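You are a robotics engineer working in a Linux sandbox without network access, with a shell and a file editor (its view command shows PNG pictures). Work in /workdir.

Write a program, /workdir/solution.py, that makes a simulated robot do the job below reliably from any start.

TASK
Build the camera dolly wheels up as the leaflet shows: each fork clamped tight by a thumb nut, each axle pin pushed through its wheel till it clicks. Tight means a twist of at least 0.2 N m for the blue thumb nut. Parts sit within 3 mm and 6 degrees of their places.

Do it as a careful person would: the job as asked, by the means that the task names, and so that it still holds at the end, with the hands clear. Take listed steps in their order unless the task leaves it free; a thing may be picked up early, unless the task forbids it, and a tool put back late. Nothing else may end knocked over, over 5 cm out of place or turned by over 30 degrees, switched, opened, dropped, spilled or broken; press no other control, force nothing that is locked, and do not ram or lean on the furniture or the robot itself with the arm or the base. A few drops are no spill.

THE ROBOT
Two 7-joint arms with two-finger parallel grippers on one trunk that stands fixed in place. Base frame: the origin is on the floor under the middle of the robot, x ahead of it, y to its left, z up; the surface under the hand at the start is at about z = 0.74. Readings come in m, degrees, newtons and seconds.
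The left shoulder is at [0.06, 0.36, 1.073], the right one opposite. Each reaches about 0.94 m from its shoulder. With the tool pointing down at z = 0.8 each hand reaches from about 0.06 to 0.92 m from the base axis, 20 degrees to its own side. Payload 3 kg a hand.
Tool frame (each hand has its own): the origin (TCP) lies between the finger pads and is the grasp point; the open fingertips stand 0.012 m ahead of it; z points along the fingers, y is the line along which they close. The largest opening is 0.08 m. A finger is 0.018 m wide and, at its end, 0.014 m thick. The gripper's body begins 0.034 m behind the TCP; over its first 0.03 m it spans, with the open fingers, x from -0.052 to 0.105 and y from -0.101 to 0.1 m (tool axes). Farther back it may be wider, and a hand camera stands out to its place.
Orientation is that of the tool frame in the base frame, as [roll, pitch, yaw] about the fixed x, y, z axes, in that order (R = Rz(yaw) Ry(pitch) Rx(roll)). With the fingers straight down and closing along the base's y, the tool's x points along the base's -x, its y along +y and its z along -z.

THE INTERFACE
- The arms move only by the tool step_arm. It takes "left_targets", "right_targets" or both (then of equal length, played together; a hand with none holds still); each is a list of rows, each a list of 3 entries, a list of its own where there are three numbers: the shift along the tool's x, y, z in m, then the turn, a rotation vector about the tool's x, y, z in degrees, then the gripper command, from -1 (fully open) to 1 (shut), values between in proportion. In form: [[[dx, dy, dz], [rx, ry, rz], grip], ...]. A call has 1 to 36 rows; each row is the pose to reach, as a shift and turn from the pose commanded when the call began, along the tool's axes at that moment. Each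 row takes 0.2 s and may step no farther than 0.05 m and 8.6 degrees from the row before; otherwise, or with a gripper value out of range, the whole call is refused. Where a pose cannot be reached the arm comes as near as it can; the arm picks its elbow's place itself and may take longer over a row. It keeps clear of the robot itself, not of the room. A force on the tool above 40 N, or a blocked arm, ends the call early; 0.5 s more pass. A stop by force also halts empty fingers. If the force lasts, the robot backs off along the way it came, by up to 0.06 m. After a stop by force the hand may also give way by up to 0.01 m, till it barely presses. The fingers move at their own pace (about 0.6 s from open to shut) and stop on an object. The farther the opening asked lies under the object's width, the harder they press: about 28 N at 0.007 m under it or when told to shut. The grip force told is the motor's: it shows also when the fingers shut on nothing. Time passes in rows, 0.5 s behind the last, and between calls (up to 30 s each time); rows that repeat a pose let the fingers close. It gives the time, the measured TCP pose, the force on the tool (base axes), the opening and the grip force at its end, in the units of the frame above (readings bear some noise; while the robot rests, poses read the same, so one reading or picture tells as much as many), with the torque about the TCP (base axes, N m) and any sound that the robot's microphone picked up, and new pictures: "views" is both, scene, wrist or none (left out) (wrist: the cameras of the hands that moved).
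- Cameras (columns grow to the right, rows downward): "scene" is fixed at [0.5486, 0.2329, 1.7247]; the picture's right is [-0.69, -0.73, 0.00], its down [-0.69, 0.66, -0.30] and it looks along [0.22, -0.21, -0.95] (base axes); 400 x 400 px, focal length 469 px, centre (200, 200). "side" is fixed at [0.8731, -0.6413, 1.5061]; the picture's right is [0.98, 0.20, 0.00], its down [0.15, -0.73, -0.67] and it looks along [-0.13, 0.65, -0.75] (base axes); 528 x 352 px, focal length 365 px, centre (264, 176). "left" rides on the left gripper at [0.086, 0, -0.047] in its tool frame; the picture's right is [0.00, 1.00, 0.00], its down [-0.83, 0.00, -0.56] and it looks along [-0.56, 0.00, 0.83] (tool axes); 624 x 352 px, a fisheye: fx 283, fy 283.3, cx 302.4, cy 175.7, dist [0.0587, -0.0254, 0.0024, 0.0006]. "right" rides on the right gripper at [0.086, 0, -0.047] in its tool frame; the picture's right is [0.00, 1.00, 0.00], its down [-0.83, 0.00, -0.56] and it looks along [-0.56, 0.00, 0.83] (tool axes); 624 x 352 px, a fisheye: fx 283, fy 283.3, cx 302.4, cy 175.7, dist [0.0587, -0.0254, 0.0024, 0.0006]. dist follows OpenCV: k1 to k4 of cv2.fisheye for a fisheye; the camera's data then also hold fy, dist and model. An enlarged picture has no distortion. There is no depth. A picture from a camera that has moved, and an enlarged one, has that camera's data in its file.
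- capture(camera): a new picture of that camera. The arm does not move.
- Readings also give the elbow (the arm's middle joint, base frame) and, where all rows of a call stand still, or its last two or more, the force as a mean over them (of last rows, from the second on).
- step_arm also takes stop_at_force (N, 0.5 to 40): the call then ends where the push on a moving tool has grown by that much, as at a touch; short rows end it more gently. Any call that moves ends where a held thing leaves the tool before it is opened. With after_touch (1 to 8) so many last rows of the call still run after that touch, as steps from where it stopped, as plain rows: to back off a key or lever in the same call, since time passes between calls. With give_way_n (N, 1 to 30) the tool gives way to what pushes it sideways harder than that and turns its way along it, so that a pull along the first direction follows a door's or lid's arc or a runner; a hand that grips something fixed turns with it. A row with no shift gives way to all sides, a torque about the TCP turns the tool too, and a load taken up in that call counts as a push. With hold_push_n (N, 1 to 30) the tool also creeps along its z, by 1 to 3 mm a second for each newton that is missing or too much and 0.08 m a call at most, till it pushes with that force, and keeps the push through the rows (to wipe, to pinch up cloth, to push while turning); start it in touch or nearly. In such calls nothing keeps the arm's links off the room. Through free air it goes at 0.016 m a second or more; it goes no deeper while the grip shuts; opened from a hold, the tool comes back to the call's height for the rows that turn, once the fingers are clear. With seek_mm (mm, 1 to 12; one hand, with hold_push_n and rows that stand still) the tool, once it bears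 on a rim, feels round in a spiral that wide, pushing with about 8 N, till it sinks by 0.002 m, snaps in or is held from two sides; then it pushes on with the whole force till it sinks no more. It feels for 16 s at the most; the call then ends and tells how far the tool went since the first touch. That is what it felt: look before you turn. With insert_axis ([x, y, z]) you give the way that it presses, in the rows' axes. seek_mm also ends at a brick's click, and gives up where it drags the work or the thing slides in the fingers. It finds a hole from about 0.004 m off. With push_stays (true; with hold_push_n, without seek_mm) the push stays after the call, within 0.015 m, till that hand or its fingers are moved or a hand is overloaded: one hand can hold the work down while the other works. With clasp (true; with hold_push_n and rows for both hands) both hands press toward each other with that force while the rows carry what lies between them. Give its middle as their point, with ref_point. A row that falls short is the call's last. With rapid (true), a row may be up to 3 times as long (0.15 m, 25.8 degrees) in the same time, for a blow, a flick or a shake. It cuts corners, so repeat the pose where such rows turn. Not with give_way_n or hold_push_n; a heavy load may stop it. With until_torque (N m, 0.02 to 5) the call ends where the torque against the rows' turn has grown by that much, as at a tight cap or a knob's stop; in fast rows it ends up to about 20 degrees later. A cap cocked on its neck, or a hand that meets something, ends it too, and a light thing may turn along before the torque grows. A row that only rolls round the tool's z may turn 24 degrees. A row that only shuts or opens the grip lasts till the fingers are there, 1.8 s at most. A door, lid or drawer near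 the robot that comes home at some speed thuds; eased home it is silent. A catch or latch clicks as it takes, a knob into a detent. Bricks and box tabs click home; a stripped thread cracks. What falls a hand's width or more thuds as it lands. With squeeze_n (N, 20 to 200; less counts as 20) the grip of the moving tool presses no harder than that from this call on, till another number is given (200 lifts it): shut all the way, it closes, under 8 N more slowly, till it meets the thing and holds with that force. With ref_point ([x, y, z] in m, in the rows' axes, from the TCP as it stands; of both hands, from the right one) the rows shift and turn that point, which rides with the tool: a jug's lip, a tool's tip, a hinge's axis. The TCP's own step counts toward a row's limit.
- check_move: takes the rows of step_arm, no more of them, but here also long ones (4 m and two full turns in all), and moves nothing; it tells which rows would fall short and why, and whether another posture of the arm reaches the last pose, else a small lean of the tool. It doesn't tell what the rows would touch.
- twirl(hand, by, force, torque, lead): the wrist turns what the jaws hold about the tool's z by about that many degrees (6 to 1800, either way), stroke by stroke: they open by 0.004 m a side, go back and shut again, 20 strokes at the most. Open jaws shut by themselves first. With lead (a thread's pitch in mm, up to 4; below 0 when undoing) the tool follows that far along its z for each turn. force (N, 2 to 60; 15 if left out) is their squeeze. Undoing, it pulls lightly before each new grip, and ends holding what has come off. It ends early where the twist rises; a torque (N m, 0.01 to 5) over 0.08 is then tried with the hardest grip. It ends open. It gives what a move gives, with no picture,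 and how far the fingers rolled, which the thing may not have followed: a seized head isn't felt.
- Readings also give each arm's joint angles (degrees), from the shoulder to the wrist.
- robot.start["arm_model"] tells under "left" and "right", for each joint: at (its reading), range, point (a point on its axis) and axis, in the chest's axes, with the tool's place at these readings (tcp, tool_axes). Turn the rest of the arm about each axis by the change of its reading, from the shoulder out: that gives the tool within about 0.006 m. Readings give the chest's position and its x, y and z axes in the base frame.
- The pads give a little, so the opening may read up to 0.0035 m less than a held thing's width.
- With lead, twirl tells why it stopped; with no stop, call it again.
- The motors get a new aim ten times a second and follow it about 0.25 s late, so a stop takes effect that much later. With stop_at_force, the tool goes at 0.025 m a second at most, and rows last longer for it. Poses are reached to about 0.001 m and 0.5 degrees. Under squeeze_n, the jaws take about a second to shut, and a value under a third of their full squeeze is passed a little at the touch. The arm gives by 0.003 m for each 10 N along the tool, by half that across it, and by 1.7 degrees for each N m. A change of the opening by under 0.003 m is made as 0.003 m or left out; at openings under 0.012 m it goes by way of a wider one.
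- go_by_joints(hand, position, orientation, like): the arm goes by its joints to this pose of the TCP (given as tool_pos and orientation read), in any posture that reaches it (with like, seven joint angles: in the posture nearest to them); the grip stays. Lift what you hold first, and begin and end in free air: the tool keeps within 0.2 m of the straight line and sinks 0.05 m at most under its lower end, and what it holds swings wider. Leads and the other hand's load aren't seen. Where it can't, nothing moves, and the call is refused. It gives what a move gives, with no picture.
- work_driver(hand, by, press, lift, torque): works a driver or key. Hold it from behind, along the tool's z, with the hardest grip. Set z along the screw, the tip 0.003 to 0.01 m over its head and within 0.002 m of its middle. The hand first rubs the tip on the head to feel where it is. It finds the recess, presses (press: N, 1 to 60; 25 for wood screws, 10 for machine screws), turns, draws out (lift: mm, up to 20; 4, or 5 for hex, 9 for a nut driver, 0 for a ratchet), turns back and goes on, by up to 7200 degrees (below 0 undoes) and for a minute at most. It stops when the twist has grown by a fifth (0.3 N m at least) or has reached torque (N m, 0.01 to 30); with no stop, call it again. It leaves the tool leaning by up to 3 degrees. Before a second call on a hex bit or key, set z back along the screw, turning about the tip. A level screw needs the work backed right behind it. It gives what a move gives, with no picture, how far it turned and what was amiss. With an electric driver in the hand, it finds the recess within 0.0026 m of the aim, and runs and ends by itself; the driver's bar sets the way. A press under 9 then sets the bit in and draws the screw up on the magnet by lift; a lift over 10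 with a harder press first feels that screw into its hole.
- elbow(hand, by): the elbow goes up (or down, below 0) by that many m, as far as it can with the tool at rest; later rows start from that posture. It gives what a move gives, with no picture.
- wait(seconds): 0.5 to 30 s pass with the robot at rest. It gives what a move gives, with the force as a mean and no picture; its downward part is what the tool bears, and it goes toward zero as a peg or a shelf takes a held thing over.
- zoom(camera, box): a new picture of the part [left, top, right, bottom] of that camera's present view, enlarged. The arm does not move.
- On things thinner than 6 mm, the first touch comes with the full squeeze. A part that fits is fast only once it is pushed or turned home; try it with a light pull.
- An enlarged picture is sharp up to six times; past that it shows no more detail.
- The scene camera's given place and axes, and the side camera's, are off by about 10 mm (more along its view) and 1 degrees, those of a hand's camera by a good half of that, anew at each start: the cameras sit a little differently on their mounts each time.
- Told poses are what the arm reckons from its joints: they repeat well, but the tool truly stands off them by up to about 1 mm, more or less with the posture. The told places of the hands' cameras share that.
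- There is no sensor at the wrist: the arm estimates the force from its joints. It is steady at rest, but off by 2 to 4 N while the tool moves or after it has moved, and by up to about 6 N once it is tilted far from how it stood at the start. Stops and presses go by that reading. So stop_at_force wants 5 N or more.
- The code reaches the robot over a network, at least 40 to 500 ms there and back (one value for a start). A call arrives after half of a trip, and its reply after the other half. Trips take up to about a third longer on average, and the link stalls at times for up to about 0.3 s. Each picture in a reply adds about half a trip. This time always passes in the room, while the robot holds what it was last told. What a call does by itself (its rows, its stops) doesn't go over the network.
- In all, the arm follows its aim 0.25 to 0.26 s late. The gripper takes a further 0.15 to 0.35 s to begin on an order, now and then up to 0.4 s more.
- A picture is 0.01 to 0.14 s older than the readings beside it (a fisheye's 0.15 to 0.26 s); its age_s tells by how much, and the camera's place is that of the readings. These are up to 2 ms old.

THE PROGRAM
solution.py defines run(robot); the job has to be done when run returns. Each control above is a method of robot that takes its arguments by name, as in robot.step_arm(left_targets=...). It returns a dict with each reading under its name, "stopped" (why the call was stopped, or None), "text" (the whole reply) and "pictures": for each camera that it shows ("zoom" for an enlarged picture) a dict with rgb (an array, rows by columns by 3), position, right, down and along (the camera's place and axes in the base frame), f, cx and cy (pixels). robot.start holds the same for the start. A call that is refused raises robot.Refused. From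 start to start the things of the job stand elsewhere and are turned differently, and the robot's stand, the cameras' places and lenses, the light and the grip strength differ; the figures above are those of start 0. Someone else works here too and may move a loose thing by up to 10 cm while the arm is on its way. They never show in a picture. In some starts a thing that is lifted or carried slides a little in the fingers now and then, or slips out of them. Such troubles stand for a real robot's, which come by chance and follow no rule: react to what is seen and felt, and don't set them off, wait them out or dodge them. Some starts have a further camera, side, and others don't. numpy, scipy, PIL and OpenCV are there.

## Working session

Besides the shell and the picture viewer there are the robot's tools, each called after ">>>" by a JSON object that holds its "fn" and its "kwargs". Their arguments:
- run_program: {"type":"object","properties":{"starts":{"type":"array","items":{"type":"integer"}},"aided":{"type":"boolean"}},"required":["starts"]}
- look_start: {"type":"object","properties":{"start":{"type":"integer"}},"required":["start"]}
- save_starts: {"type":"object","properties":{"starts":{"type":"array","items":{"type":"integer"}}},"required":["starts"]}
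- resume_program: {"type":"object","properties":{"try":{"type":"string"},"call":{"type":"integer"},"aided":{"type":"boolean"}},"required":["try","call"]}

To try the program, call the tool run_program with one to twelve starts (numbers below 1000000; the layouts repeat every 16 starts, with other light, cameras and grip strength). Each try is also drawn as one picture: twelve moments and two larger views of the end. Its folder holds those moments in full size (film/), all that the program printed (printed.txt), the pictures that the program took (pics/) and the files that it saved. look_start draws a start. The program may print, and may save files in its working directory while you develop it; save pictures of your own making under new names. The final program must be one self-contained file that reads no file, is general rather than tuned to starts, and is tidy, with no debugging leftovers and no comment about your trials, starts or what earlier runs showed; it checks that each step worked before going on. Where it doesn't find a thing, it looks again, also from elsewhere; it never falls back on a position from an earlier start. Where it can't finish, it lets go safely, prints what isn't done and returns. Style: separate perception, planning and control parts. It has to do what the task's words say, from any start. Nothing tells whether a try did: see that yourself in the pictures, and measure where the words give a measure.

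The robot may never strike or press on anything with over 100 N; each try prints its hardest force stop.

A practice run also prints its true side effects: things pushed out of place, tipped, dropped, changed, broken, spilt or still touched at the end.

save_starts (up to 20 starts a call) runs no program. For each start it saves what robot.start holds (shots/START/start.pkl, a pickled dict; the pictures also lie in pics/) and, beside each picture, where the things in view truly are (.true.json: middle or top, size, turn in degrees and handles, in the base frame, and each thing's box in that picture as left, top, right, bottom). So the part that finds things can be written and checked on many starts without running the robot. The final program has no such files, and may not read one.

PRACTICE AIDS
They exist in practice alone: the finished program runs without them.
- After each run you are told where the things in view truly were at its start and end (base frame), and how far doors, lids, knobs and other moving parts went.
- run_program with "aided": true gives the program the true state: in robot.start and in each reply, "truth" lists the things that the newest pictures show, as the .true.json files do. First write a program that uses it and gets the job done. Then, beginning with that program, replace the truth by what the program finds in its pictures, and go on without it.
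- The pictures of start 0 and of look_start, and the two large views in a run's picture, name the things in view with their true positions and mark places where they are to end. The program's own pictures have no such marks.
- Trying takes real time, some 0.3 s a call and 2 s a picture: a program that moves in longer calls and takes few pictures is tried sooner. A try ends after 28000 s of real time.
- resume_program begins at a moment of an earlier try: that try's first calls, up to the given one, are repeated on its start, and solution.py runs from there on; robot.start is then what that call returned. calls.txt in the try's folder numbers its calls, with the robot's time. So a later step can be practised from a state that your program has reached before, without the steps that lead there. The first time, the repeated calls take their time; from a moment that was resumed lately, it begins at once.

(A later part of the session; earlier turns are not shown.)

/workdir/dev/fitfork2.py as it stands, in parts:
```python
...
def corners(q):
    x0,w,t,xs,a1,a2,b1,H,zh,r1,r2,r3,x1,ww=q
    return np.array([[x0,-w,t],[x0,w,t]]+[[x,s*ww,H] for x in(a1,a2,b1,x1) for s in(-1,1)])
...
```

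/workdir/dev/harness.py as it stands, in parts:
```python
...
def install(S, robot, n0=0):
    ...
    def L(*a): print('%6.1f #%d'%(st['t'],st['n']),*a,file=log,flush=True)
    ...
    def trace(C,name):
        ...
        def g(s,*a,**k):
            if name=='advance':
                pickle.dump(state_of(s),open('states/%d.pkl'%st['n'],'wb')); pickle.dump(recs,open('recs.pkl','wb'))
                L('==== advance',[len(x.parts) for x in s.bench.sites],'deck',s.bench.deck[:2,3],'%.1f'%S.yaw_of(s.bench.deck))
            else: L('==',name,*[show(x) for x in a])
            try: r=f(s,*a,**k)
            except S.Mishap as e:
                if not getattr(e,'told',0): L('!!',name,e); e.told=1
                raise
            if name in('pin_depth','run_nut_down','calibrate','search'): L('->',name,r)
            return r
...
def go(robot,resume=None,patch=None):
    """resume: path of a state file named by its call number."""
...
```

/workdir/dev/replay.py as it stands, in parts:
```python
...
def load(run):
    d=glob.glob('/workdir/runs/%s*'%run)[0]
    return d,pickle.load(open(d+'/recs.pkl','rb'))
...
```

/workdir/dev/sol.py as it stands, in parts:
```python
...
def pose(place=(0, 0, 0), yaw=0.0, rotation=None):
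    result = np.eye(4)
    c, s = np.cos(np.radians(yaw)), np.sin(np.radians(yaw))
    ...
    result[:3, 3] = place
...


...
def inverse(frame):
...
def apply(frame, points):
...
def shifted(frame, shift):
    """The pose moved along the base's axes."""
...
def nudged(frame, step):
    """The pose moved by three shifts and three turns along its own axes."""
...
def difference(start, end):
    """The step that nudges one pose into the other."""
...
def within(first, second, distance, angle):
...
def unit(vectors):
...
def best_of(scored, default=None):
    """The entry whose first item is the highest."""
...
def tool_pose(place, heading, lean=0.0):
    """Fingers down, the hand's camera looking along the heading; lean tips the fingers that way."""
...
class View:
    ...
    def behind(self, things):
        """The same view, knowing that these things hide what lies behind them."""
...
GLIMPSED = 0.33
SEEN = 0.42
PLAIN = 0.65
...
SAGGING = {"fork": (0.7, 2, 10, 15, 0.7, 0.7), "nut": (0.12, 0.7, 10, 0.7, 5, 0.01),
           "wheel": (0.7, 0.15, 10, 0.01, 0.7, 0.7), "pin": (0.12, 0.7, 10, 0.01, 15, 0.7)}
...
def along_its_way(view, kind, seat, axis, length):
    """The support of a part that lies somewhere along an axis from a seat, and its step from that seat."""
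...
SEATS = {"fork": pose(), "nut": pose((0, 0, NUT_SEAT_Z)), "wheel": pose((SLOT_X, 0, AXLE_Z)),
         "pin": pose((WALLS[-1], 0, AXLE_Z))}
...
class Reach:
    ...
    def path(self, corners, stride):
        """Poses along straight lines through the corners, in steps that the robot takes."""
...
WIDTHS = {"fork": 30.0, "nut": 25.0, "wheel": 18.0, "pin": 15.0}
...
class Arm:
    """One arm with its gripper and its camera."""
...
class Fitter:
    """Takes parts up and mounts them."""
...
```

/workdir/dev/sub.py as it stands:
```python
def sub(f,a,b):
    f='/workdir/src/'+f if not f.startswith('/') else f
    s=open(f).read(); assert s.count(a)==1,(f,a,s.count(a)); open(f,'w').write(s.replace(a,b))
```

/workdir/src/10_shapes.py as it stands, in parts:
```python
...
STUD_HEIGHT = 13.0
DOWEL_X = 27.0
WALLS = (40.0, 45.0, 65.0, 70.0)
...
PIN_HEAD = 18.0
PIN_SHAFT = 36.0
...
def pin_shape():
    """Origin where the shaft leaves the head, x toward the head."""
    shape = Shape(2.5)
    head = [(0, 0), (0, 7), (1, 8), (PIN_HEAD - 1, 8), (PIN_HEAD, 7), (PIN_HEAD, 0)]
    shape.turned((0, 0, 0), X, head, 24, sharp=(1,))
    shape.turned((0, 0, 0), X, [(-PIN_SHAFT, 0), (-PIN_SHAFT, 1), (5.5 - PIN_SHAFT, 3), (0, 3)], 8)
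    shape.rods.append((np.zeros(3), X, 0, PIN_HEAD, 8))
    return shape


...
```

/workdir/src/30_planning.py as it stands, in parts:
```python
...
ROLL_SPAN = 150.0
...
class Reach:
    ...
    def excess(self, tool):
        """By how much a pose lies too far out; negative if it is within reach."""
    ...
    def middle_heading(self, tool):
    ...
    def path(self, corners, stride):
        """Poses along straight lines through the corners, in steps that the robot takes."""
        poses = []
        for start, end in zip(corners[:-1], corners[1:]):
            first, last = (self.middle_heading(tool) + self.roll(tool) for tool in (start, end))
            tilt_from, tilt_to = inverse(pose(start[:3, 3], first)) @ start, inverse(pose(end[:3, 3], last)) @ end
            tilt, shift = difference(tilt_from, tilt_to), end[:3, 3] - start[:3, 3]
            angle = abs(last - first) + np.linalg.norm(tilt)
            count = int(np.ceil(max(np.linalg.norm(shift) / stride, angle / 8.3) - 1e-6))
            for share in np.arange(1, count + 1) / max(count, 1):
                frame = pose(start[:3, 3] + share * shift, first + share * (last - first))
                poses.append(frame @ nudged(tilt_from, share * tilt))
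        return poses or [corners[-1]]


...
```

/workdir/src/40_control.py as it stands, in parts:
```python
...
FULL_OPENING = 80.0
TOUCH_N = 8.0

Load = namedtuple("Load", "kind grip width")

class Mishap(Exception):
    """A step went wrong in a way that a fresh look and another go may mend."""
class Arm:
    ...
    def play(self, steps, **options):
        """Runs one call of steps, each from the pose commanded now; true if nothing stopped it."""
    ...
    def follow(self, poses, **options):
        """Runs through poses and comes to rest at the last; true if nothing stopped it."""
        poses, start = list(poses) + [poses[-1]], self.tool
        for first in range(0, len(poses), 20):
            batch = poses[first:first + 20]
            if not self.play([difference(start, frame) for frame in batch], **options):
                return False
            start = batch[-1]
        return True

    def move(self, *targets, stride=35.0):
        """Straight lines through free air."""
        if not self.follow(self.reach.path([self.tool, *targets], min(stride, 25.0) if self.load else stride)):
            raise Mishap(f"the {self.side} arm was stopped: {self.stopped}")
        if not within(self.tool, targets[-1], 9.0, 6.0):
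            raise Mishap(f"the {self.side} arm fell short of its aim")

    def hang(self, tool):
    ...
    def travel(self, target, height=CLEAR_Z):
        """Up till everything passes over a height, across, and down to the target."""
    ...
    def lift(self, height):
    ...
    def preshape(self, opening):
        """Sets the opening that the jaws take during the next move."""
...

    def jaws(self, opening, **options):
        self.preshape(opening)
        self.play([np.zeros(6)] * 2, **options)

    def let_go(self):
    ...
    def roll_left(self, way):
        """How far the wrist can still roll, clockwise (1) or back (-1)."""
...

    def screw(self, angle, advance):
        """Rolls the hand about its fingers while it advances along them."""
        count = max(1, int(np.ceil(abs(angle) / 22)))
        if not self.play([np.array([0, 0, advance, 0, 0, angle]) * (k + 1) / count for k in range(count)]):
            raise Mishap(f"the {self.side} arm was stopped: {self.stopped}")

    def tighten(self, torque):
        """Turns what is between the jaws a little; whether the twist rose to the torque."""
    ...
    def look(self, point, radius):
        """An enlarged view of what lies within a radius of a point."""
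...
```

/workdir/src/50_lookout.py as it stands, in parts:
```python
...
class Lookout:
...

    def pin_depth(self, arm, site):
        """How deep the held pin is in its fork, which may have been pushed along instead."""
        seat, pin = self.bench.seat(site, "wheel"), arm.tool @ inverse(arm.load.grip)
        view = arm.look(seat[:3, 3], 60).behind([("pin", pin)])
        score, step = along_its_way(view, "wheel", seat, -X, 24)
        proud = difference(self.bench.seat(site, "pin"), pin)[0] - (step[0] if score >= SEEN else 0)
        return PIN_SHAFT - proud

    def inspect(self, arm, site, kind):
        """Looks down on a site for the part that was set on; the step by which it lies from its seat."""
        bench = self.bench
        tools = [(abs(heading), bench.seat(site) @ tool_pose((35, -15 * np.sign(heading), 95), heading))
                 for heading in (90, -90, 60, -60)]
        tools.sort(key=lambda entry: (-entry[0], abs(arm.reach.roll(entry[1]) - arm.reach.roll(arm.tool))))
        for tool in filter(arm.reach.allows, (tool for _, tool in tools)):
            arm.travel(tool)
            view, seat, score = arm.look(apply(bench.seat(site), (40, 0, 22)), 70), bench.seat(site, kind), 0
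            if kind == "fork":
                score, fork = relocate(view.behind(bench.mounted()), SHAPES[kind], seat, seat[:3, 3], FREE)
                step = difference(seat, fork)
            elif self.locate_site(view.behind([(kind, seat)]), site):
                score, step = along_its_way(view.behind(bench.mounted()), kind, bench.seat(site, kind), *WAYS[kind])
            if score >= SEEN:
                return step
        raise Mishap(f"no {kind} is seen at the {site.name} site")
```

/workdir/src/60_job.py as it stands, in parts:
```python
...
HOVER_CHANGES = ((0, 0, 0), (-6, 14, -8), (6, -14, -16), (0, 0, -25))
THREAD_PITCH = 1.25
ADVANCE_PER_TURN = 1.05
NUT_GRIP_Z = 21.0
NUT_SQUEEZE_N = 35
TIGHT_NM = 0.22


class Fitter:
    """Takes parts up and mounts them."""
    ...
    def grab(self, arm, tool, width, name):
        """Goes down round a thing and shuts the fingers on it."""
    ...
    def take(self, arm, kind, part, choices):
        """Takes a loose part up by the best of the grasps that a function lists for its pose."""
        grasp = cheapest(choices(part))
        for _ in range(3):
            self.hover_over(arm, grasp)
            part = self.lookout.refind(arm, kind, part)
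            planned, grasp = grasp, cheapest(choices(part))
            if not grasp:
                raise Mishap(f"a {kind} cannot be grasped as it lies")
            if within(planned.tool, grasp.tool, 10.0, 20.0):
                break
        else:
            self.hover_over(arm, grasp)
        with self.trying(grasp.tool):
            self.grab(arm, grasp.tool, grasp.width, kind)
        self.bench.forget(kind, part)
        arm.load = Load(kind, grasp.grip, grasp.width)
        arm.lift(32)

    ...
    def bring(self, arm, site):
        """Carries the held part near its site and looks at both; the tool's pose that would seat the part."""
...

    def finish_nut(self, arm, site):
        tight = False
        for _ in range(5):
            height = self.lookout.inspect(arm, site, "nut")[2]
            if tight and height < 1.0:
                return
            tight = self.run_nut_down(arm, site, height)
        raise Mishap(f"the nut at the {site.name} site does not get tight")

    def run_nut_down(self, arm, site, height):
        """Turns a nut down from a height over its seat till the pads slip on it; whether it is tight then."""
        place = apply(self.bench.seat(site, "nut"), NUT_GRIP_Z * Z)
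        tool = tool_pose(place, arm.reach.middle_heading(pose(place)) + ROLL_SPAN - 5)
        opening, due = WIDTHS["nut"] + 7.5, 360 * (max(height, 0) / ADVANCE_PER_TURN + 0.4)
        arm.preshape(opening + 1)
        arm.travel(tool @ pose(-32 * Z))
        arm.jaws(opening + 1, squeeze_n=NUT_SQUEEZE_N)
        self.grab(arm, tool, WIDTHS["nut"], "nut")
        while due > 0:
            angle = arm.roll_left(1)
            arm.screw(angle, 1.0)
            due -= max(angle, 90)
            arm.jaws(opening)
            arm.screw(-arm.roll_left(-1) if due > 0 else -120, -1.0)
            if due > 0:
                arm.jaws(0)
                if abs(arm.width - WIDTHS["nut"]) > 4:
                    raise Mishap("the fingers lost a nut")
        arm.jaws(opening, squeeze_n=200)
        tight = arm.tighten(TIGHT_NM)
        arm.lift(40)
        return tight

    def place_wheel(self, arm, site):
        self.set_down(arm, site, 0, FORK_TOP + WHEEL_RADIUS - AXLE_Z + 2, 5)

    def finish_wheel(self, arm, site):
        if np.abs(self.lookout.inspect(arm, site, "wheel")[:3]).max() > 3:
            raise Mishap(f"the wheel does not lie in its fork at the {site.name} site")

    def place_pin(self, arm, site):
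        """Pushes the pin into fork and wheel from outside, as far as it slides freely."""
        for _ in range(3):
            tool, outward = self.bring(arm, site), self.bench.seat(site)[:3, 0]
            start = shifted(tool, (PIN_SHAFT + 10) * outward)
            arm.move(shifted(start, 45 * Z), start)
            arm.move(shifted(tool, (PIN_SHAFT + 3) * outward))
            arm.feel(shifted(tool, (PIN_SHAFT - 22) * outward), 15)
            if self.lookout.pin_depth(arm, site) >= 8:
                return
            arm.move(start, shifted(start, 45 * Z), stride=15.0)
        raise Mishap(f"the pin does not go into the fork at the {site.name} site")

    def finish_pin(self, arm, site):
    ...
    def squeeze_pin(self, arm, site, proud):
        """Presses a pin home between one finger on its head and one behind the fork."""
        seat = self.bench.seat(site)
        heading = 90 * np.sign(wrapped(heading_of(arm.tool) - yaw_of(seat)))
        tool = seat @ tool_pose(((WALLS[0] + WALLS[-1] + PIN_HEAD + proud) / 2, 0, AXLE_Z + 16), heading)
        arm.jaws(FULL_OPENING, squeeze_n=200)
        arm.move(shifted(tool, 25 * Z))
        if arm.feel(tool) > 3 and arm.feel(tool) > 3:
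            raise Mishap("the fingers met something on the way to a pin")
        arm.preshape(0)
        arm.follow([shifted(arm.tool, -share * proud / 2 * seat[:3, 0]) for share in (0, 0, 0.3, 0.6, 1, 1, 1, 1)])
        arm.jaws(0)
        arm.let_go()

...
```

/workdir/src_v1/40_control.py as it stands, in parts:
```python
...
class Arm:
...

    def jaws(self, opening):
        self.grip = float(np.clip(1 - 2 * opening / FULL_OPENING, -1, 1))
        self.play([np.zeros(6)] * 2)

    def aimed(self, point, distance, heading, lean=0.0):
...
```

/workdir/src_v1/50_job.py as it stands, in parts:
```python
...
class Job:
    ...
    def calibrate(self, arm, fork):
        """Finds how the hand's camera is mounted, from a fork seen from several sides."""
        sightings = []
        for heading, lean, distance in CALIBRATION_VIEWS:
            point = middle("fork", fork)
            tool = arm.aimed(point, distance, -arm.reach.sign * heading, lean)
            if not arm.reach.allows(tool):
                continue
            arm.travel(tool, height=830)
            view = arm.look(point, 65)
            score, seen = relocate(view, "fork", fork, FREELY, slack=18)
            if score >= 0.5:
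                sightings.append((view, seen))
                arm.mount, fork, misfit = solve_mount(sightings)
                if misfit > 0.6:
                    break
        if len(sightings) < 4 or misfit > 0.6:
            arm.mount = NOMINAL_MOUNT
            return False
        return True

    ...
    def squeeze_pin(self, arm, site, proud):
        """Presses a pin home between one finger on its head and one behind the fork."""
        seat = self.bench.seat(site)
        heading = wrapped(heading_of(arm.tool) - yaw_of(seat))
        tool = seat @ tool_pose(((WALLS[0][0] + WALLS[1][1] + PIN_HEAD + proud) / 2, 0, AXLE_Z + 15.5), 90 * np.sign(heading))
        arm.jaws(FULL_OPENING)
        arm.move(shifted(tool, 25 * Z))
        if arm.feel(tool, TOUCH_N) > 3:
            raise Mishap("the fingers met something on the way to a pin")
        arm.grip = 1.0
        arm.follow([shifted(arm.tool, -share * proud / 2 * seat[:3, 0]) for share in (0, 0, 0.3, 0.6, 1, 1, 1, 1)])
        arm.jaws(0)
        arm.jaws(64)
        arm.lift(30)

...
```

```bash
cd /workdir && cat > dev/e2.py <<'EOF'
from sub import sub
sub('10_shapes.py','''    head = [(0, 0), (0, 7), (1, 8), (PIN_HEAD - 1, 8), (PIN_HEAD, 7), (PIN_HEAD, 0)]
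''','''    head = [(0, 0), (0, 6.8), (1.1, 7.9), (PIN_HEAD - 1.1, 7.9), (PIN_HEAD, 6.8), (PIN_HEAD, 0)]
''')
sub('10_shapes.py','''0, PIN_HEAD, 8))''','''0, PIN_HEAD, 7.9))''')

# paths that stay within reach
sub('30_planning.py','''            for share in np.arange(1, count + 1) / max(count, 1):
                frame = pose(start[:3, 3] + share * shift, first + share * (last - first))
                poses.append(frame @ nudged(tilt_from, share * tilt))
        return poses or [corners[-1]]
''','''            farthest = max(0.0, self.excess(start), self.excess(end))
            for share in np.arange(1, count + 1) / max(count, 1):
                tool = pose(start[:3, 3] + share * shift, first + share * (last - first))
                tool = tool @ nudged(tilt_from, share * tilt)
                inward = unit((self.shoulder - tool[:3, 3]) * (1, 1, 0))
                poses.append(shifted(tool, max(0.0, self.excess(tool) - farthest) * inward))
        return poses or [corners[-1]]
''')
sub('30_planning.py','''"""Poses along straight lines through the corners, in steps that the robot takes."""''',
 '''"""Poses along lines through the corners, bent inward where reach ends, in steps that the robot takes."""''')

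sub('40_control.py','''        """Runs through poses and comes to rest at the last; true if nothing stopped it."""
        poses, start = list(poses) + [poses[-1]], self.tool
        for first in range(0, len(poses), 20):
            batch = poses[first:first + 20]
            if not self.play([difference(start, frame) for frame in batch], **options):
                return False
            start = batch[-1]
        return True
''','''        """Runs through poses and comes to rest at the last; true if nothing stopped it."""
        poses, start = list(poses) + [poses[-1]], self.tool
        for first in range(0, len(poses), 20):
            batch = poses[first:first + 20]
            if not self.play([difference(start, frame) for frame in batch], **options):
                return False
            if not within(self.tool, batch[-1], 10.0, 7.0):
                raise Mishap(f"the {self.side} arm fell short of its aim")
            start = batch[-1]
        return True
''')
sub('40_control.py','''            raise Mishap(f"the {self.side} arm was stopped: {self.stopped}")
        if not within(self.tool, targets[-1], 9.0, 6.0):
            raise Mishap(f"the {self.side} arm fell short of its aim")
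''','''            raise Mishap(f"the {self.side} arm was stopped: {self.stopped}")
''')
sub('40_control.py','''    def jaws(self, opening, **options):
        self.preshape(opening)
        self.play([np.zeros(6)] * 2, **options)
''','''    def jaws(self, opening):
        self.preshape(opening)
        self.play([np.zeros(6)] * 2)
''')
sub('40_control.py','''    def screw(self, angle, advance):
        """Rolls the hand about its fingers while it advances along them."""
        count = max(1, int(np.ceil(abs(angle) / 22)))
        if not self.play([np.array([0, 0, advance, 0, 0, angle]) * (k + 1) / count for k in range(count)]):
            raise Mishap(f"the {self.side} arm was stopped: {self.stopped}")
''','''    def spin(self, way):
        """Rolls the hand briskly about its fingers as far as it goes, clockwise (1) or back (-1), along a thread."""
        step = way * BRISK_ROLL * np.array([0, 0, THREAD_PITCH / 360, 0, 0, 1])
        count = max(1, int(self.roll_left(way) // BRISK_ROLL))
        if not self.play([step * (k + 1) for k in range(count)], rapid=True):
            raise Mishap(f"the {self.side} arm was stopped: {self.stopped}")
''')
sub('40_control.py','''TOUCH_N = 8.0
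''','''TOUCH_N = 8.0
BRISK_ROLL = 25.7
''')
sub('10_shapes.py','''DOWEL_X =''','''THREAD_PITCH = 1.25
DOWEL_X =''')

sub('50_lookout.py','''    def pin_depth(self, arm, site):
        """How deep the held pin is in its fork, which may have been pushed along instead."""
        seat, pin = self.bench.seat(site, "wheel"), arm.tool @ inverse(arm.load.grip)
        view = arm.look(seat[:3, 3], 60).behind([("pin", pin)])
        score, step = along_its_way(view, "wheel", seat, -X, 24)
        proud = difference(self.bench.seat(site, "pin"), pin)[0] - (step[0] if score >= SEEN else 0)
        return PIN_SHAFT - proud
''','''    def pin_has_entered(self, arm, site):
        """Whether the held pin is well inside its fork, and has not pushed that along instead."""
        bench, pin = self.bench, arm.tool @ inverse(arm.load.grip)
        wheel = bench.seat(site, "wheel")
        view = arm.look(wheel[:3, 3], 60).behind([("pin", pin), ("wheel", wheel)])
        score, _ = along_its_way(view, "fork", bench.seat(site), -X, 2)
        return score >= GLIMPSED and difference(bench.seat(site, "pin"), pin)[0] < PIN_SHAFT - 10
''')
sub('50_lookout.py','''        for tool in filter(arm.reach.allows, (tool for _, tool in tools)):
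''','''        sightings = []
        for tool in filter(arm.reach.allows, (tool for _, tool in tools)):
''')
sub('50_lookout.py','''            if score >= SEEN:
                return step
        raise Mishap(f"no {kind} is seen at the {site.name} site")
''','''            if score >= SEEN:
                sightings.append((score, step))
            if score >= PLAIN or len(sightings) == 2:
                break
        if not sightings:
            raise Mishap(f"no {kind} is seen at the {site.name} site")
        return best_of(sightings)[1]
''')

sub('60_job.py','''THREAD_PITCH = 1.25
ADVANCE_PER_TURN = 1.05
NUT_GRIP_Z = 21.0
NUT_SQUEEZE_N = 35
TIGHT_NM = 0.22
''','''NUT_GRIP_Z = 21.0
NUT_OPENING = WIDTHS["nut"] + 8
STROKE_ADVANCE = THREAD_PITCH * 11 * BRISK_ROLL / 360
TIGHT_NM = 0.22
FIRM_GRIP_N = 36.0
''')
sub('60_job.py','''        arm.load = Load(kind, grasp.grip, grasp.width)
''','''        arm.load = Load(kind, grasp.grip @ pose(difference(grasp.tool, arm.tool)[:3] * (1, 0, 1)), grasp.width)
''')
s=open('/workdir/src/60_job.py').read()
a=s.index('    def finish_nut'); b=s.index('    def place_wheel')
s=s[:a]+'''    def finish_nut(self, arm, site):
        """Runs the nut down till it sinks no farther, then tightens it."""
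        before, tightened = np.inf, False
        for _ in range(6):
            height = self.lookout.inspect(arm, site, "nut")[2]
            seated = height < 0.8 or before - 0.4 < height < 2.0
            if seated and tightened:
                return
            self.grab_nut(arm, site)
            if seated:
                self.tighten_nut(arm, site)
            else:
                self.turn_nut(arm, height / STROKE_ADVANCE + 0.3)
            arm.lift(40)
            before, tightened = height, seated
        raise Mishap(f"the nut at the {site.name} site does not get down to its seat")

    def grab_nut(self, arm, site):
        """Takes hold of the nut on its stud, with the wrist wound back."""
        place = apply(self.bench.seat(site, "nut"), NUT_GRIP_Z * Z)
        tool = tool_pose(place, arm.reach.middle_heading(pose(place)) + ROLL_SPAN - 5)
        arm.preshape(NUT_OPENING + 1)
        arm.travel(tool @ pose(-32 * Z))
        self.grab(arm, tool, WIDTHS["nut"], "nut")

    def turn_nut(self, arm, strokes):
        """Turns the nut between the fingers by at least so many strokes of the wrist, and leaves them open."""
        for _ in range(int(np.ceil(strokes))):
            if arm.grip < 1:
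                arm.jaws(0)
            if abs(arm.width - WIDTHS["nut"]) > 4:
                raise Mishap("the fingers lost a nut")
            arm.spin(1)
            arm.jaws(NUT_OPENING)
            arm.spin(-1)

    def tighten_nut(self, arm, site):
        """The pads slip on a seated nut and each stroke takes it a little farther, so a weak grip needs more."""
        self.turn_nut(arm, 2 + max(0.0, FIRM_GRIP_N - arm.squeeze) / 3)
        for _ in range(4):
            if arm.tighten(TIGHT_NM):
                return
            arm.spin(-1)
            self.turn_nut(arm, 2)
        print(f"The nut at the {site.name} site is as tight as the pads get it; its twist could not be confirmed.")

'''+s[b:]
open('/workdir/src/60_job.py','w').write(s)
sub('60_job.py','''        for _ in range(3):
            tool, outward = self.bring(arm, site), self.bench.seat(site)[:3, 0]
''','''        for tries_left in (2, 1, 0):
            tool, outward = self.bring(arm, site), self.bench.seat(site)[:3, 0]
''')
sub('60_job.py','''            if self.lookout.pin_depth(arm, site) >= 8:
                return
            arm.move(start, shifted(start, 45 * Z), stride=15.0)
        raise Mishap(f"the pin does not go into the fork at the {site.name} site")
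''','''            if not tries_left or self.lookout.pin_has_entered(arm, site):
                return
            arm.move(start, shifted(start, 45 * Z), stride=15.0)
''')
sub('60_job.py','''arm.jaws(FULL_OPENING, squeeze_n=200)''','''arm.jaws(FULL_OPENING)''')
EOF
cd dev && python e2.py && cd .. && ./build.sh && awk 'length>120' src/*.py; grep -h -E "twirl" runs/017_start32/log.txt runs/017_start36/log.txt | sed -E 's/ +/ /g' | cut -c1-420 | head -12
```

```text
 396.8 #179 twirl l 0 by=60 force=60 torque=0.22 [606.2 -14.9 774.9] hd-163/0 F [ 1.3 -1.4 0.7] Tz -0.24 w38.5/0 j7 -108.3 fingers rolled: 60.0 | strokes: 1
 429.4 #193 twirl l 0 by=60 force=60 torque=0.22 [604.2 -14.2 775. ] hd-164/0 F [-0.2 -2.7 0. ] Tz -0.04 w38.5/0 j7 -107.7 fingers rolled: 60.0 | strokes: 1
 470.7 #207 twirl l 0 by=60 force=60 torque=0.22 [603.1 -12.1 774.3] hd-165/0 F [ 0.3 -1. -0.5] Tz 0.01 w39.0/0 j7 -109.3 fingers rolled: 60.0 | strokes: 3
 508.2 #221 twirl l 0 by=60 force=60 torque=0.22 [601.4 -11. 774.6] hd-110/0 F [ 0. 1.2 -0.7] Tz -0.06 w39.0/0 j7 -56.7 the twist at the wrist rose to the torque asked for fingers rolled: 1.0 | strokes: 2 | stopped: the twist at the wrist rose to the torque asked for
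 643.3 #280 twirl l 0 by=60 force=60 torque=0.22 [717.6 8.6 774.1] hd-109/0 F [0.1 0.7 0.4] Tz -0.18 w39.0/0 j7 -67.6 the twist at the wrist rose to the torque asked for fingers rolled: 2.0 | strokes: 2 | stopped: the twist at the wrist rose to the torque asked for
 792.0 #346 twirl r 0 by=60 force=60 torque=0.22 [ 614.2 -107.9 773.9] hd-19/0 F [ 0.3 1.3 -0.3] Tz -0.01 w39.0/0 j7 28.5 fingers rolled: 60.0 | strokes: 1
 828.4 #360 twirl r 0 by=60 force=60 torque=0.22 [ 614.4 -107.3 774.2] hd42/0 F [-1.6 2.2 -2.1] Tz 0.02 w39.0/0 j7 -30.0 the twist at the wrist rose to the torque asked for fingers rolled: 2.0 | strokes: 2 | stopped: the twist at the wrist rose to the torque asked for
 973.5 #424 twirl r 0 by=60 force=60 torque=0.22 [732.4 -90.2 775.4] hd25/0 F [-1.4 4. 2.8] Tz 0.08 w38.5/0 j7 -15.9 the twist at the wrist rose to the torque asked for fingers rolled: 2.0 | strokes: 2 | stopped: the twist at the wrist rose to the torque asked for
 485.7 #208 twirl l 0 by=60 force=60 torque=0.22 [619. 20. 775.] hd-121/0 F [-0.3 -1. 1.3] Tz 0.11 w38.5/0 j7 -66.0 the twist at the wrist rose to the torque asked for fingers rolled: 2.0 | strokes: 2 | stopped: the twist at the wrist rose to the torque asked for
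 637.7 #276 twirl l 0 by=60 force=60 torque=0.22 [738.7 7.2 774. ] hd-118/0 F [-0.2 -1.4 -0.3] Tz 0.0 w38.8/0 j7 -76.4 the twist at the wrist rose to the torque asked for fingers rolled: 2.0 | strokes: 2 | stopped: the twist at the wrist rose to the torque asked for
 795.7 #346 twirl r 0 by=60 force=60 torque=0.22 [607.2 -78.4 773.9] hd32/0 F [ 1.6 -0.8 -0.9] Tz -0.22 w38.8/0 j7 -6.8 the twist at the wrist rose to the torque asked for fingers rolled: 23.0 | strokes: 2 | stopped: the twist at the wrist rose to the torque asked for
1084.3 #469 twirl r 0 by=60 force=60 torque=0.22 [725.5 -93.3 774.2] hd53/0 F [ 0.5 -1.4 0. ] Tz -0.11 w38.5/0 j7 -22.9 the twist at the wrist rose to the torque asked for fingers rolled: 1.0 | strokes: 2 | stopped: the twist at the wrist rose to the torque asked for
```

```bash
cd /workdir && cat > dev/e3.py <<'EOF'
from sub import sub
sub('40_control.py','''        count = max(1, int(self.roll_left(way) // BRISK_ROLL))
        if not self.play([step * (k + 1) for k in range(count)], rapid=True):
''','''        count = int(self.roll_left(way) // BRISK_ROLL)
        if count > 0 and not self.play([step * (k + 1) for k in range(count)], rapid=True):
''')
sub('60_job.py','''            if arm.grip < 1:
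                arm.jaws(0)
''','''            arm.jaws(0)
''')
sub('/workdir/dev/harness.py',"('pin_depth','run_nut_down',","('pin_has_entered',")
EOF
cd dev && python e3.py && cd .. && ./build.sh && cat > solution.py <<'EOF'
import sys; sys.path.insert(0,'/workdir/dev')
import harness
def patch(S):
    import numpy as np
    feel=S.Arm.feel; place=S.Fitter.place_pin; cur={}
    def place2(s,arm,site): cur['f']=(s,site); return place(s,arm,site)
    def feel2(arm,target,force=S.TOUCH_N):
        if force==15:
            s,site=cur['f']; pin=arm.tool@S.inverse(arm.load.grip); seat=s.bench.seat(site)@S.pose(22*S.X); wheel=seat@S.SEATS['wheel']
            v=arm.look(wheel[:3,3],60).behind([('pin',pin),('wheel',wheel)])
            S.L('MISSTEST',S.along_its_way(v,'fork',seat,-S.X,2)[0])
        return feel(arm,target,force)
    S.Arm.feel=feel2; S.Fitter.place_pin=place2
def run(robot): harness.go(robot,patch=patch)
EOF
python -m pyflakes dev/sol.py 2>&1 | head; cd dev && timeout 500 python dry.py 1 2>&1 | tail -5
```

```text
python3.13: No module named pyflakes
1 4s fLn(r18) fRn(r16) 
    PULL left near left [-84. -60.] c49 -> [693. -55.]/111 hit 0 rack 0 ex [-100, -133, -27, -16] 
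    fRf(r15) fLf(r20) nLn(r25) nLf(r13) nRn(r25) nRf(r8) wLn(r8) wLf(r19,l5) wRn(r8,l20) wRf(r16,l20) pRn(r5) pRf(r5) pLn(r4) pLf(r7,l2)
```

>>> {"fn": "run_program", "kwargs": {"starts": [33,34,37,38]}}

```text
start 33: the program ran to its end; ended at 1886 s after 812 calls; force stops 0; side effects: none; picture: runs/028_start33/film.png
truly, at the start (base frame, m): dolly deck middle [0.766, -0.017, 0.75], turned -87.0 degrees; wheel fork middle [0.597, 0.012, 0.761], turned 92.0 degrees; dolly wheel middle [0.834, 0.288, 0.771], turned -172.0 degrees; wheel fork middle [0.622, 0.127, 0.761], turned 79.0 degrees; dolly wheel middle [0.839, 0.238, 0.771], turned -172.0 degrees; wheel fork middle [0.593, -0.107, 0.761], turned -89.0 degrees; dolly wheel middle [0.909, -0.293, 0.771], turned -180.0 degrees; wheel fork middle [0.628, -0.217, 0.761], turned -78.0 degrees; dolly wheel middle [0.91, -0.343, 0.771], turned -180.0 degrees; blue thumb nut middle [0.594, 0.208, 0.748], turned -120.0 degrees; axle pin middle [0.727, 0.254, 0.756], turned -145.0 degrees; blue thumb nut middle [0.661, 0.28, 0.748], turned -76.0 degrees; axle pin middle [0.768, 0.258, 0.756], turned -145.0 degrees; blue thumb nut middle [0.701, -0.389, 0.748], turned -98.0 degrees; axle pin middle [0.8, -0.324, 0.756], turned -150.0 degrees; blue thumb nut middle [0.733, -0.283, 0.748], turned -68.0 degrees
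truly, at the end (base frame, m): dolly deck middle [0.693, -0.056, 0.75], turned -85.0 degrees; wheel fork middle [0.627, 0.018, 0.769], turned -84.0 degrees; dolly wheel middle [0.625, 0.044, 0.78], turned 4.0 degrees; wheel fork middle [0.746, 0.027, 0.769], turned -84.0 degrees; dolly wheel middle [0.744, 0.054, 0.78], turned 6.0 degrees; wheel fork middle [0.64, -0.138, 0.769], turned 94.0 degrees; dolly wheel middle [0.761, -0.154, 0.78], turned -176.0 degrees; wheel fork middle [0.759, -0.128, 0.769], turned 97.0 degrees; dolly wheel middle [0.642, -0.164, 0.78], turned -174.0 degrees; blue thumb nut middle [0.629, -0.011, 0.761], turned -123.0 degrees; axle pin middle [0.624, 0.051, 0.78], turned -177.0 degrees; blue thumb nut middle [0.748, -0.001, 0.761], turned -81.0 degrees; axle pin middle [0.744, 0.06, 0.781], turned 2.0 degrees; blue thumb nut middle [0.637, -0.11, 0.761], turned 66.0 degrees; axle pin middle [0.643, -0.171, 0.78], turned 116.0 degrees; blue thumb nut middle [0.757, -0.101, 0.761], turned 84.0 degrees
The nut at the far left site is as tight as the pads get it; its twist could not be confirmed.
The nut at the far right site is as tight as the pads get it; its twist could not be confirmed.

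start 34: the program ran to its end; ended at 1839 s after 866 calls; force stops 0; side effects: none; picture: runs/028_start34/film.png
truly, at the start (base frame, m): dolly deck middle [0.782, -0.02, 0.75], turned -89.0 degrees; wheel fork middle [0.604, 0.043, 0.761], turned 98.0 degrees; dolly wheel middle [0.864, 0.267, 0.771], turned 172.0 degrees; wheel fork middle [0.618, 0.153, 0.761], turned 85.0 degrees; dolly wheel middle [0.856, 0.218, 0.771], turned 172.0 degrees; wheel fork middle [0.646, -0.065, 0.761], turned -78.0 degrees; dolly wheel middle [0.922, -0.283, 0.771], turned 177.0 degrees; wheel fork middle [0.645, -0.219, 0.761], turned -82.0 degrees; dolly wheel middle [0.921, -0.333, 0.771], turned 177.0 degrees; blue thumb nut middle [0.606, 0.244, 0.748], turned -93.0 degrees; axle pin middle [0.752, 0.263, 0.756], turned -160.0 degrees; blue thumb nut middle [0.676, 0.159, 0.748], turned -80.0 degrees; axle pin middle [0.794, 0.256, 0.756], turned -160.0 degrees; blue thumb nut middle [0.68, -0.345, 0.748], turned -91.0 degrees; axle pin middle [0.811, -0.308, 0.756], turned -153.0 degrees; blue thumb nut middle [0.606, -0.303, 0.748], turned -119.0 degrees
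truly, at the end (base frame, m): dolly deck middle [0.655, -0.026, 0.75], turned -75.0 degrees; wheel fork middle [0.576, 0.033, 0.769], turned -56.0 degrees; dolly wheel middle [0.684, 0.09, 0.78], turned -163.0 degrees; wheel fork middle [0.692, 0.065, 0.769], turned -56.0 degrees; dolly wheel middle [0.569, 0.059, 0.78], turned -164.0 degrees; wheel fork middle [0.618, -0.117, 0.769], turned 88.0 degrees; dolly wheel middle [0.74, -0.111, 0.78], turned -166.0 degrees; wheel fork middle [0.733, -0.086, 0.769], turned 91.0 degrees; dolly wheel middle [0.626, -0.142, 0.78], turned -163.0 degrees; blue thumb nut middle [0.584, 0.006, 0.761], turned -91.0 degrees; axle pin middle [0.567, 0.065, 0.78], turned -164.0 degrees; blue thumb nut middle [0.7, 0.038, 0.761], turned -25.0 degrees; axle pin middle [0.682, 0.097, 0.78], turned 14.0 degrees; blue thumb nut middle [0.61, -0.09, 0.761], turned 83.0 degrees; axle pin middle [0.628, -0.149, 0.78], turned 18.0 degrees; blue thumb nut middle [0.726, -0.059, 0.761], turned 50.0 degrees
Looking again: the fork has swung in the fingers.
Looking again: the fingers lost a nut.
The nut at the near right site is as tight as the pads get it; its twist could not be confirmed.
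Looking again: a wheel slipped from the fingers.

start 37: the program ran to its end; ended at 1397 s after 685 calls; force stops 0; side effects: none; picture: runs/028_start37/film.png
truly, at the start (base frame, m): dolly deck middle [0.77, -0.005, 0.75], turned -97.0 degrees; wheel fork middle [0.608, 0.018, 0.761], turned 86.0 degrees; dolly wheel middle [0.886, 0.231, 0.771], turned 161.0 degrees; wheel fork middle [0.618, 0.142, 0.761], turned 83.0 degrees; dolly wheel middle [0.869, 0.185, 0.771], turned 161.0 degrees; wheel fork middle [0.62, -0.109, 0.761], turned -89.0 degrees; dolly wheel middle [0.829, -0.205, 0.771], turned -142.0 degrees; wheel fork middle [0.662, -0.229, 0.761], turned -100.0 degrees; dolly wheel middle [0.861, -0.244, 0.771], turned -142.0 degrees; blue thumb nut middle [0.61, 0.235, 0.748], turned -117.0 degrees; axle pin middle [0.775, 0.249, 0.756], turned -171.0 degrees; blue thumb nut middle [0.658, 0.263, 0.748], turned -100.0 degrees; axle pin middle [0.815, 0.234, 0.756], turned -171.0 degrees; blue thumb nut middle [0.721, -0.4, 0.748], turned -63.0 degrees; axle pin middle [0.762, -0.296, 0.756], turned -113.0 degrees; blue thumb nut middle [0.672, -0.303, 0.748], turned -91.0 degrees
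truly, at the end (base frame, m): dolly deck middle [0.676, -0.043, 0.75], turned -84.0 degrees; wheel fork middle [0.608, 0.028, 0.769], turned -83.0 degrees; dolly wheel middle [0.605, 0.054, 0.78], turned -174.0 degrees; wheel fork middle [0.728, 0.041, 0.769], turned -84.0 degrees; dolly wheel middle [0.725, 0.067, 0.78], turned -175.0 degrees; wheel fork middle [0.625, -0.127, 0.769], turned 95.0 degrees; dolly wheel middle [0.628, -0.154, 0.78], turned 7.0 degrees; wheel fork middle [0.744, -0.114, 0.769], turned 96.0 degrees; dolly wheel middle [0.747, -0.14, 0.78], turned -174.0 degrees; blue thumb nut middle [0.611, 0.0, 0.761], turned -120.0 degrees; axle pin middle [0.604, 0.061, 0.78], turned -175.0 degrees; blue thumb nut middle [0.73, 0.013, 0.761], turned -118.0 degrees; axle pin middle [0.724, 0.074, 0.78], turned -173.0 degrees; blue thumb nut middle [0.622, -0.099, 0.761], turned 106.0 degrees; axle pin middle [0.628, -0.16, 0.78], turned -175.0 degrees; blue thumb nut middle [0.741, -0.086, 0.761], turned 63.0 degrees
Looking again: a pin is no longer where it was.

start 38: the program ran to its end; ended at 1612 s after 775 calls; force stops 0; side effects: none; picture: runs/028_start38/film.png
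truly, at the start (base frame, m): dolly deck middle [0.819, -0.032, 0.75], turned -62.0 degrees; wheel fork middle [0.641, 0.021, 0.761], turned 90.0 degrees; dolly wheel middle [0.855, 0.286, 0.771], turned -166.0 degrees; wheel fork middle [0.596, 0.153, 0.761], turned 89.0 degrees; dolly wheel middle [0.865, 0.237, 0.771], turned -166.0 degrees; wheel fork middle [0.625, -0.088, 0.761], turned -91.0 degrees; dolly wheel middle [0.843, -0.269, 0.771], turned -174.0 degrees; wheel fork middle [0.609, -0.205, 0.761], turned -75.0 degrees; dolly wheel middle [0.849, -0.319, 0.771], turned -174.0 degrees; blue thumb nut middle [0.615, 0.284, 0.748], turned -92.0 degrees; axle pin middle [0.752, 0.241, 0.756], turned -138.0 degrees; blue thumb nut middle [0.685, 0.191, 0.748], turned -87.0 degrees; axle pin middle [0.793, 0.25, 0.756], turned -138.0 degrees; blue thumb nut middle [0.623, -0.307, 0.748], turned -108.0 degrees; axle pin middle [0.737, -0.31, 0.756], turned -145.0 degrees; blue thumb nut middle [0.671, -0.344, 0.748], turned -96.0 degrees
truly, at the end (base frame, m): dolly deck middle [0.686, -0.035, 0.75], turned -107.0 degrees; wheel fork middle [0.65, 0.058, 0.769], turned -106.0 degrees; dolly wheel middle [0.658, 0.083, 0.78], turned -16.0 degrees; wheel fork middle [0.766, 0.023, 0.769], turned -106.0 degrees; dolly wheel middle [0.774, 0.048, 0.78], turned -18.0 degrees; wheel fork middle [0.606, -0.092, 0.769], turned 73.0 degrees; dolly wheel middle [0.599, -0.118, 0.78], turned -16.0 degrees; wheel fork middle [0.721, -0.126, 0.769], turned 74.0 degrees; dolly wheel middle [0.713, -0.152, 0.78], turned -20.0 degrees; blue thumb nut middle [0.758, -0.004, 0.761], turned -119.0 degrees; axle pin middle [0.659, 0.089, 0.78], turned -13.0 degrees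; blue thumb nut middle [0.643, 0.03, 0.761], turned -115.0 degrees; axle pin middle [0.776, 0.055, 0.78], turned -17.0 degrees; blue thumb nut middle [0.614, -0.066, 0.761], turned -8.0 degrees; axle pin middle [0.597, -0.124, 0.78], turned 164.0 degrees; blue thumb nut middle [0.729, -0.1, 0.761], turned -96.0 degrees
Looking again: a fork slipped from the fingers.
Looking again: a nut slipped from the fingers.
```

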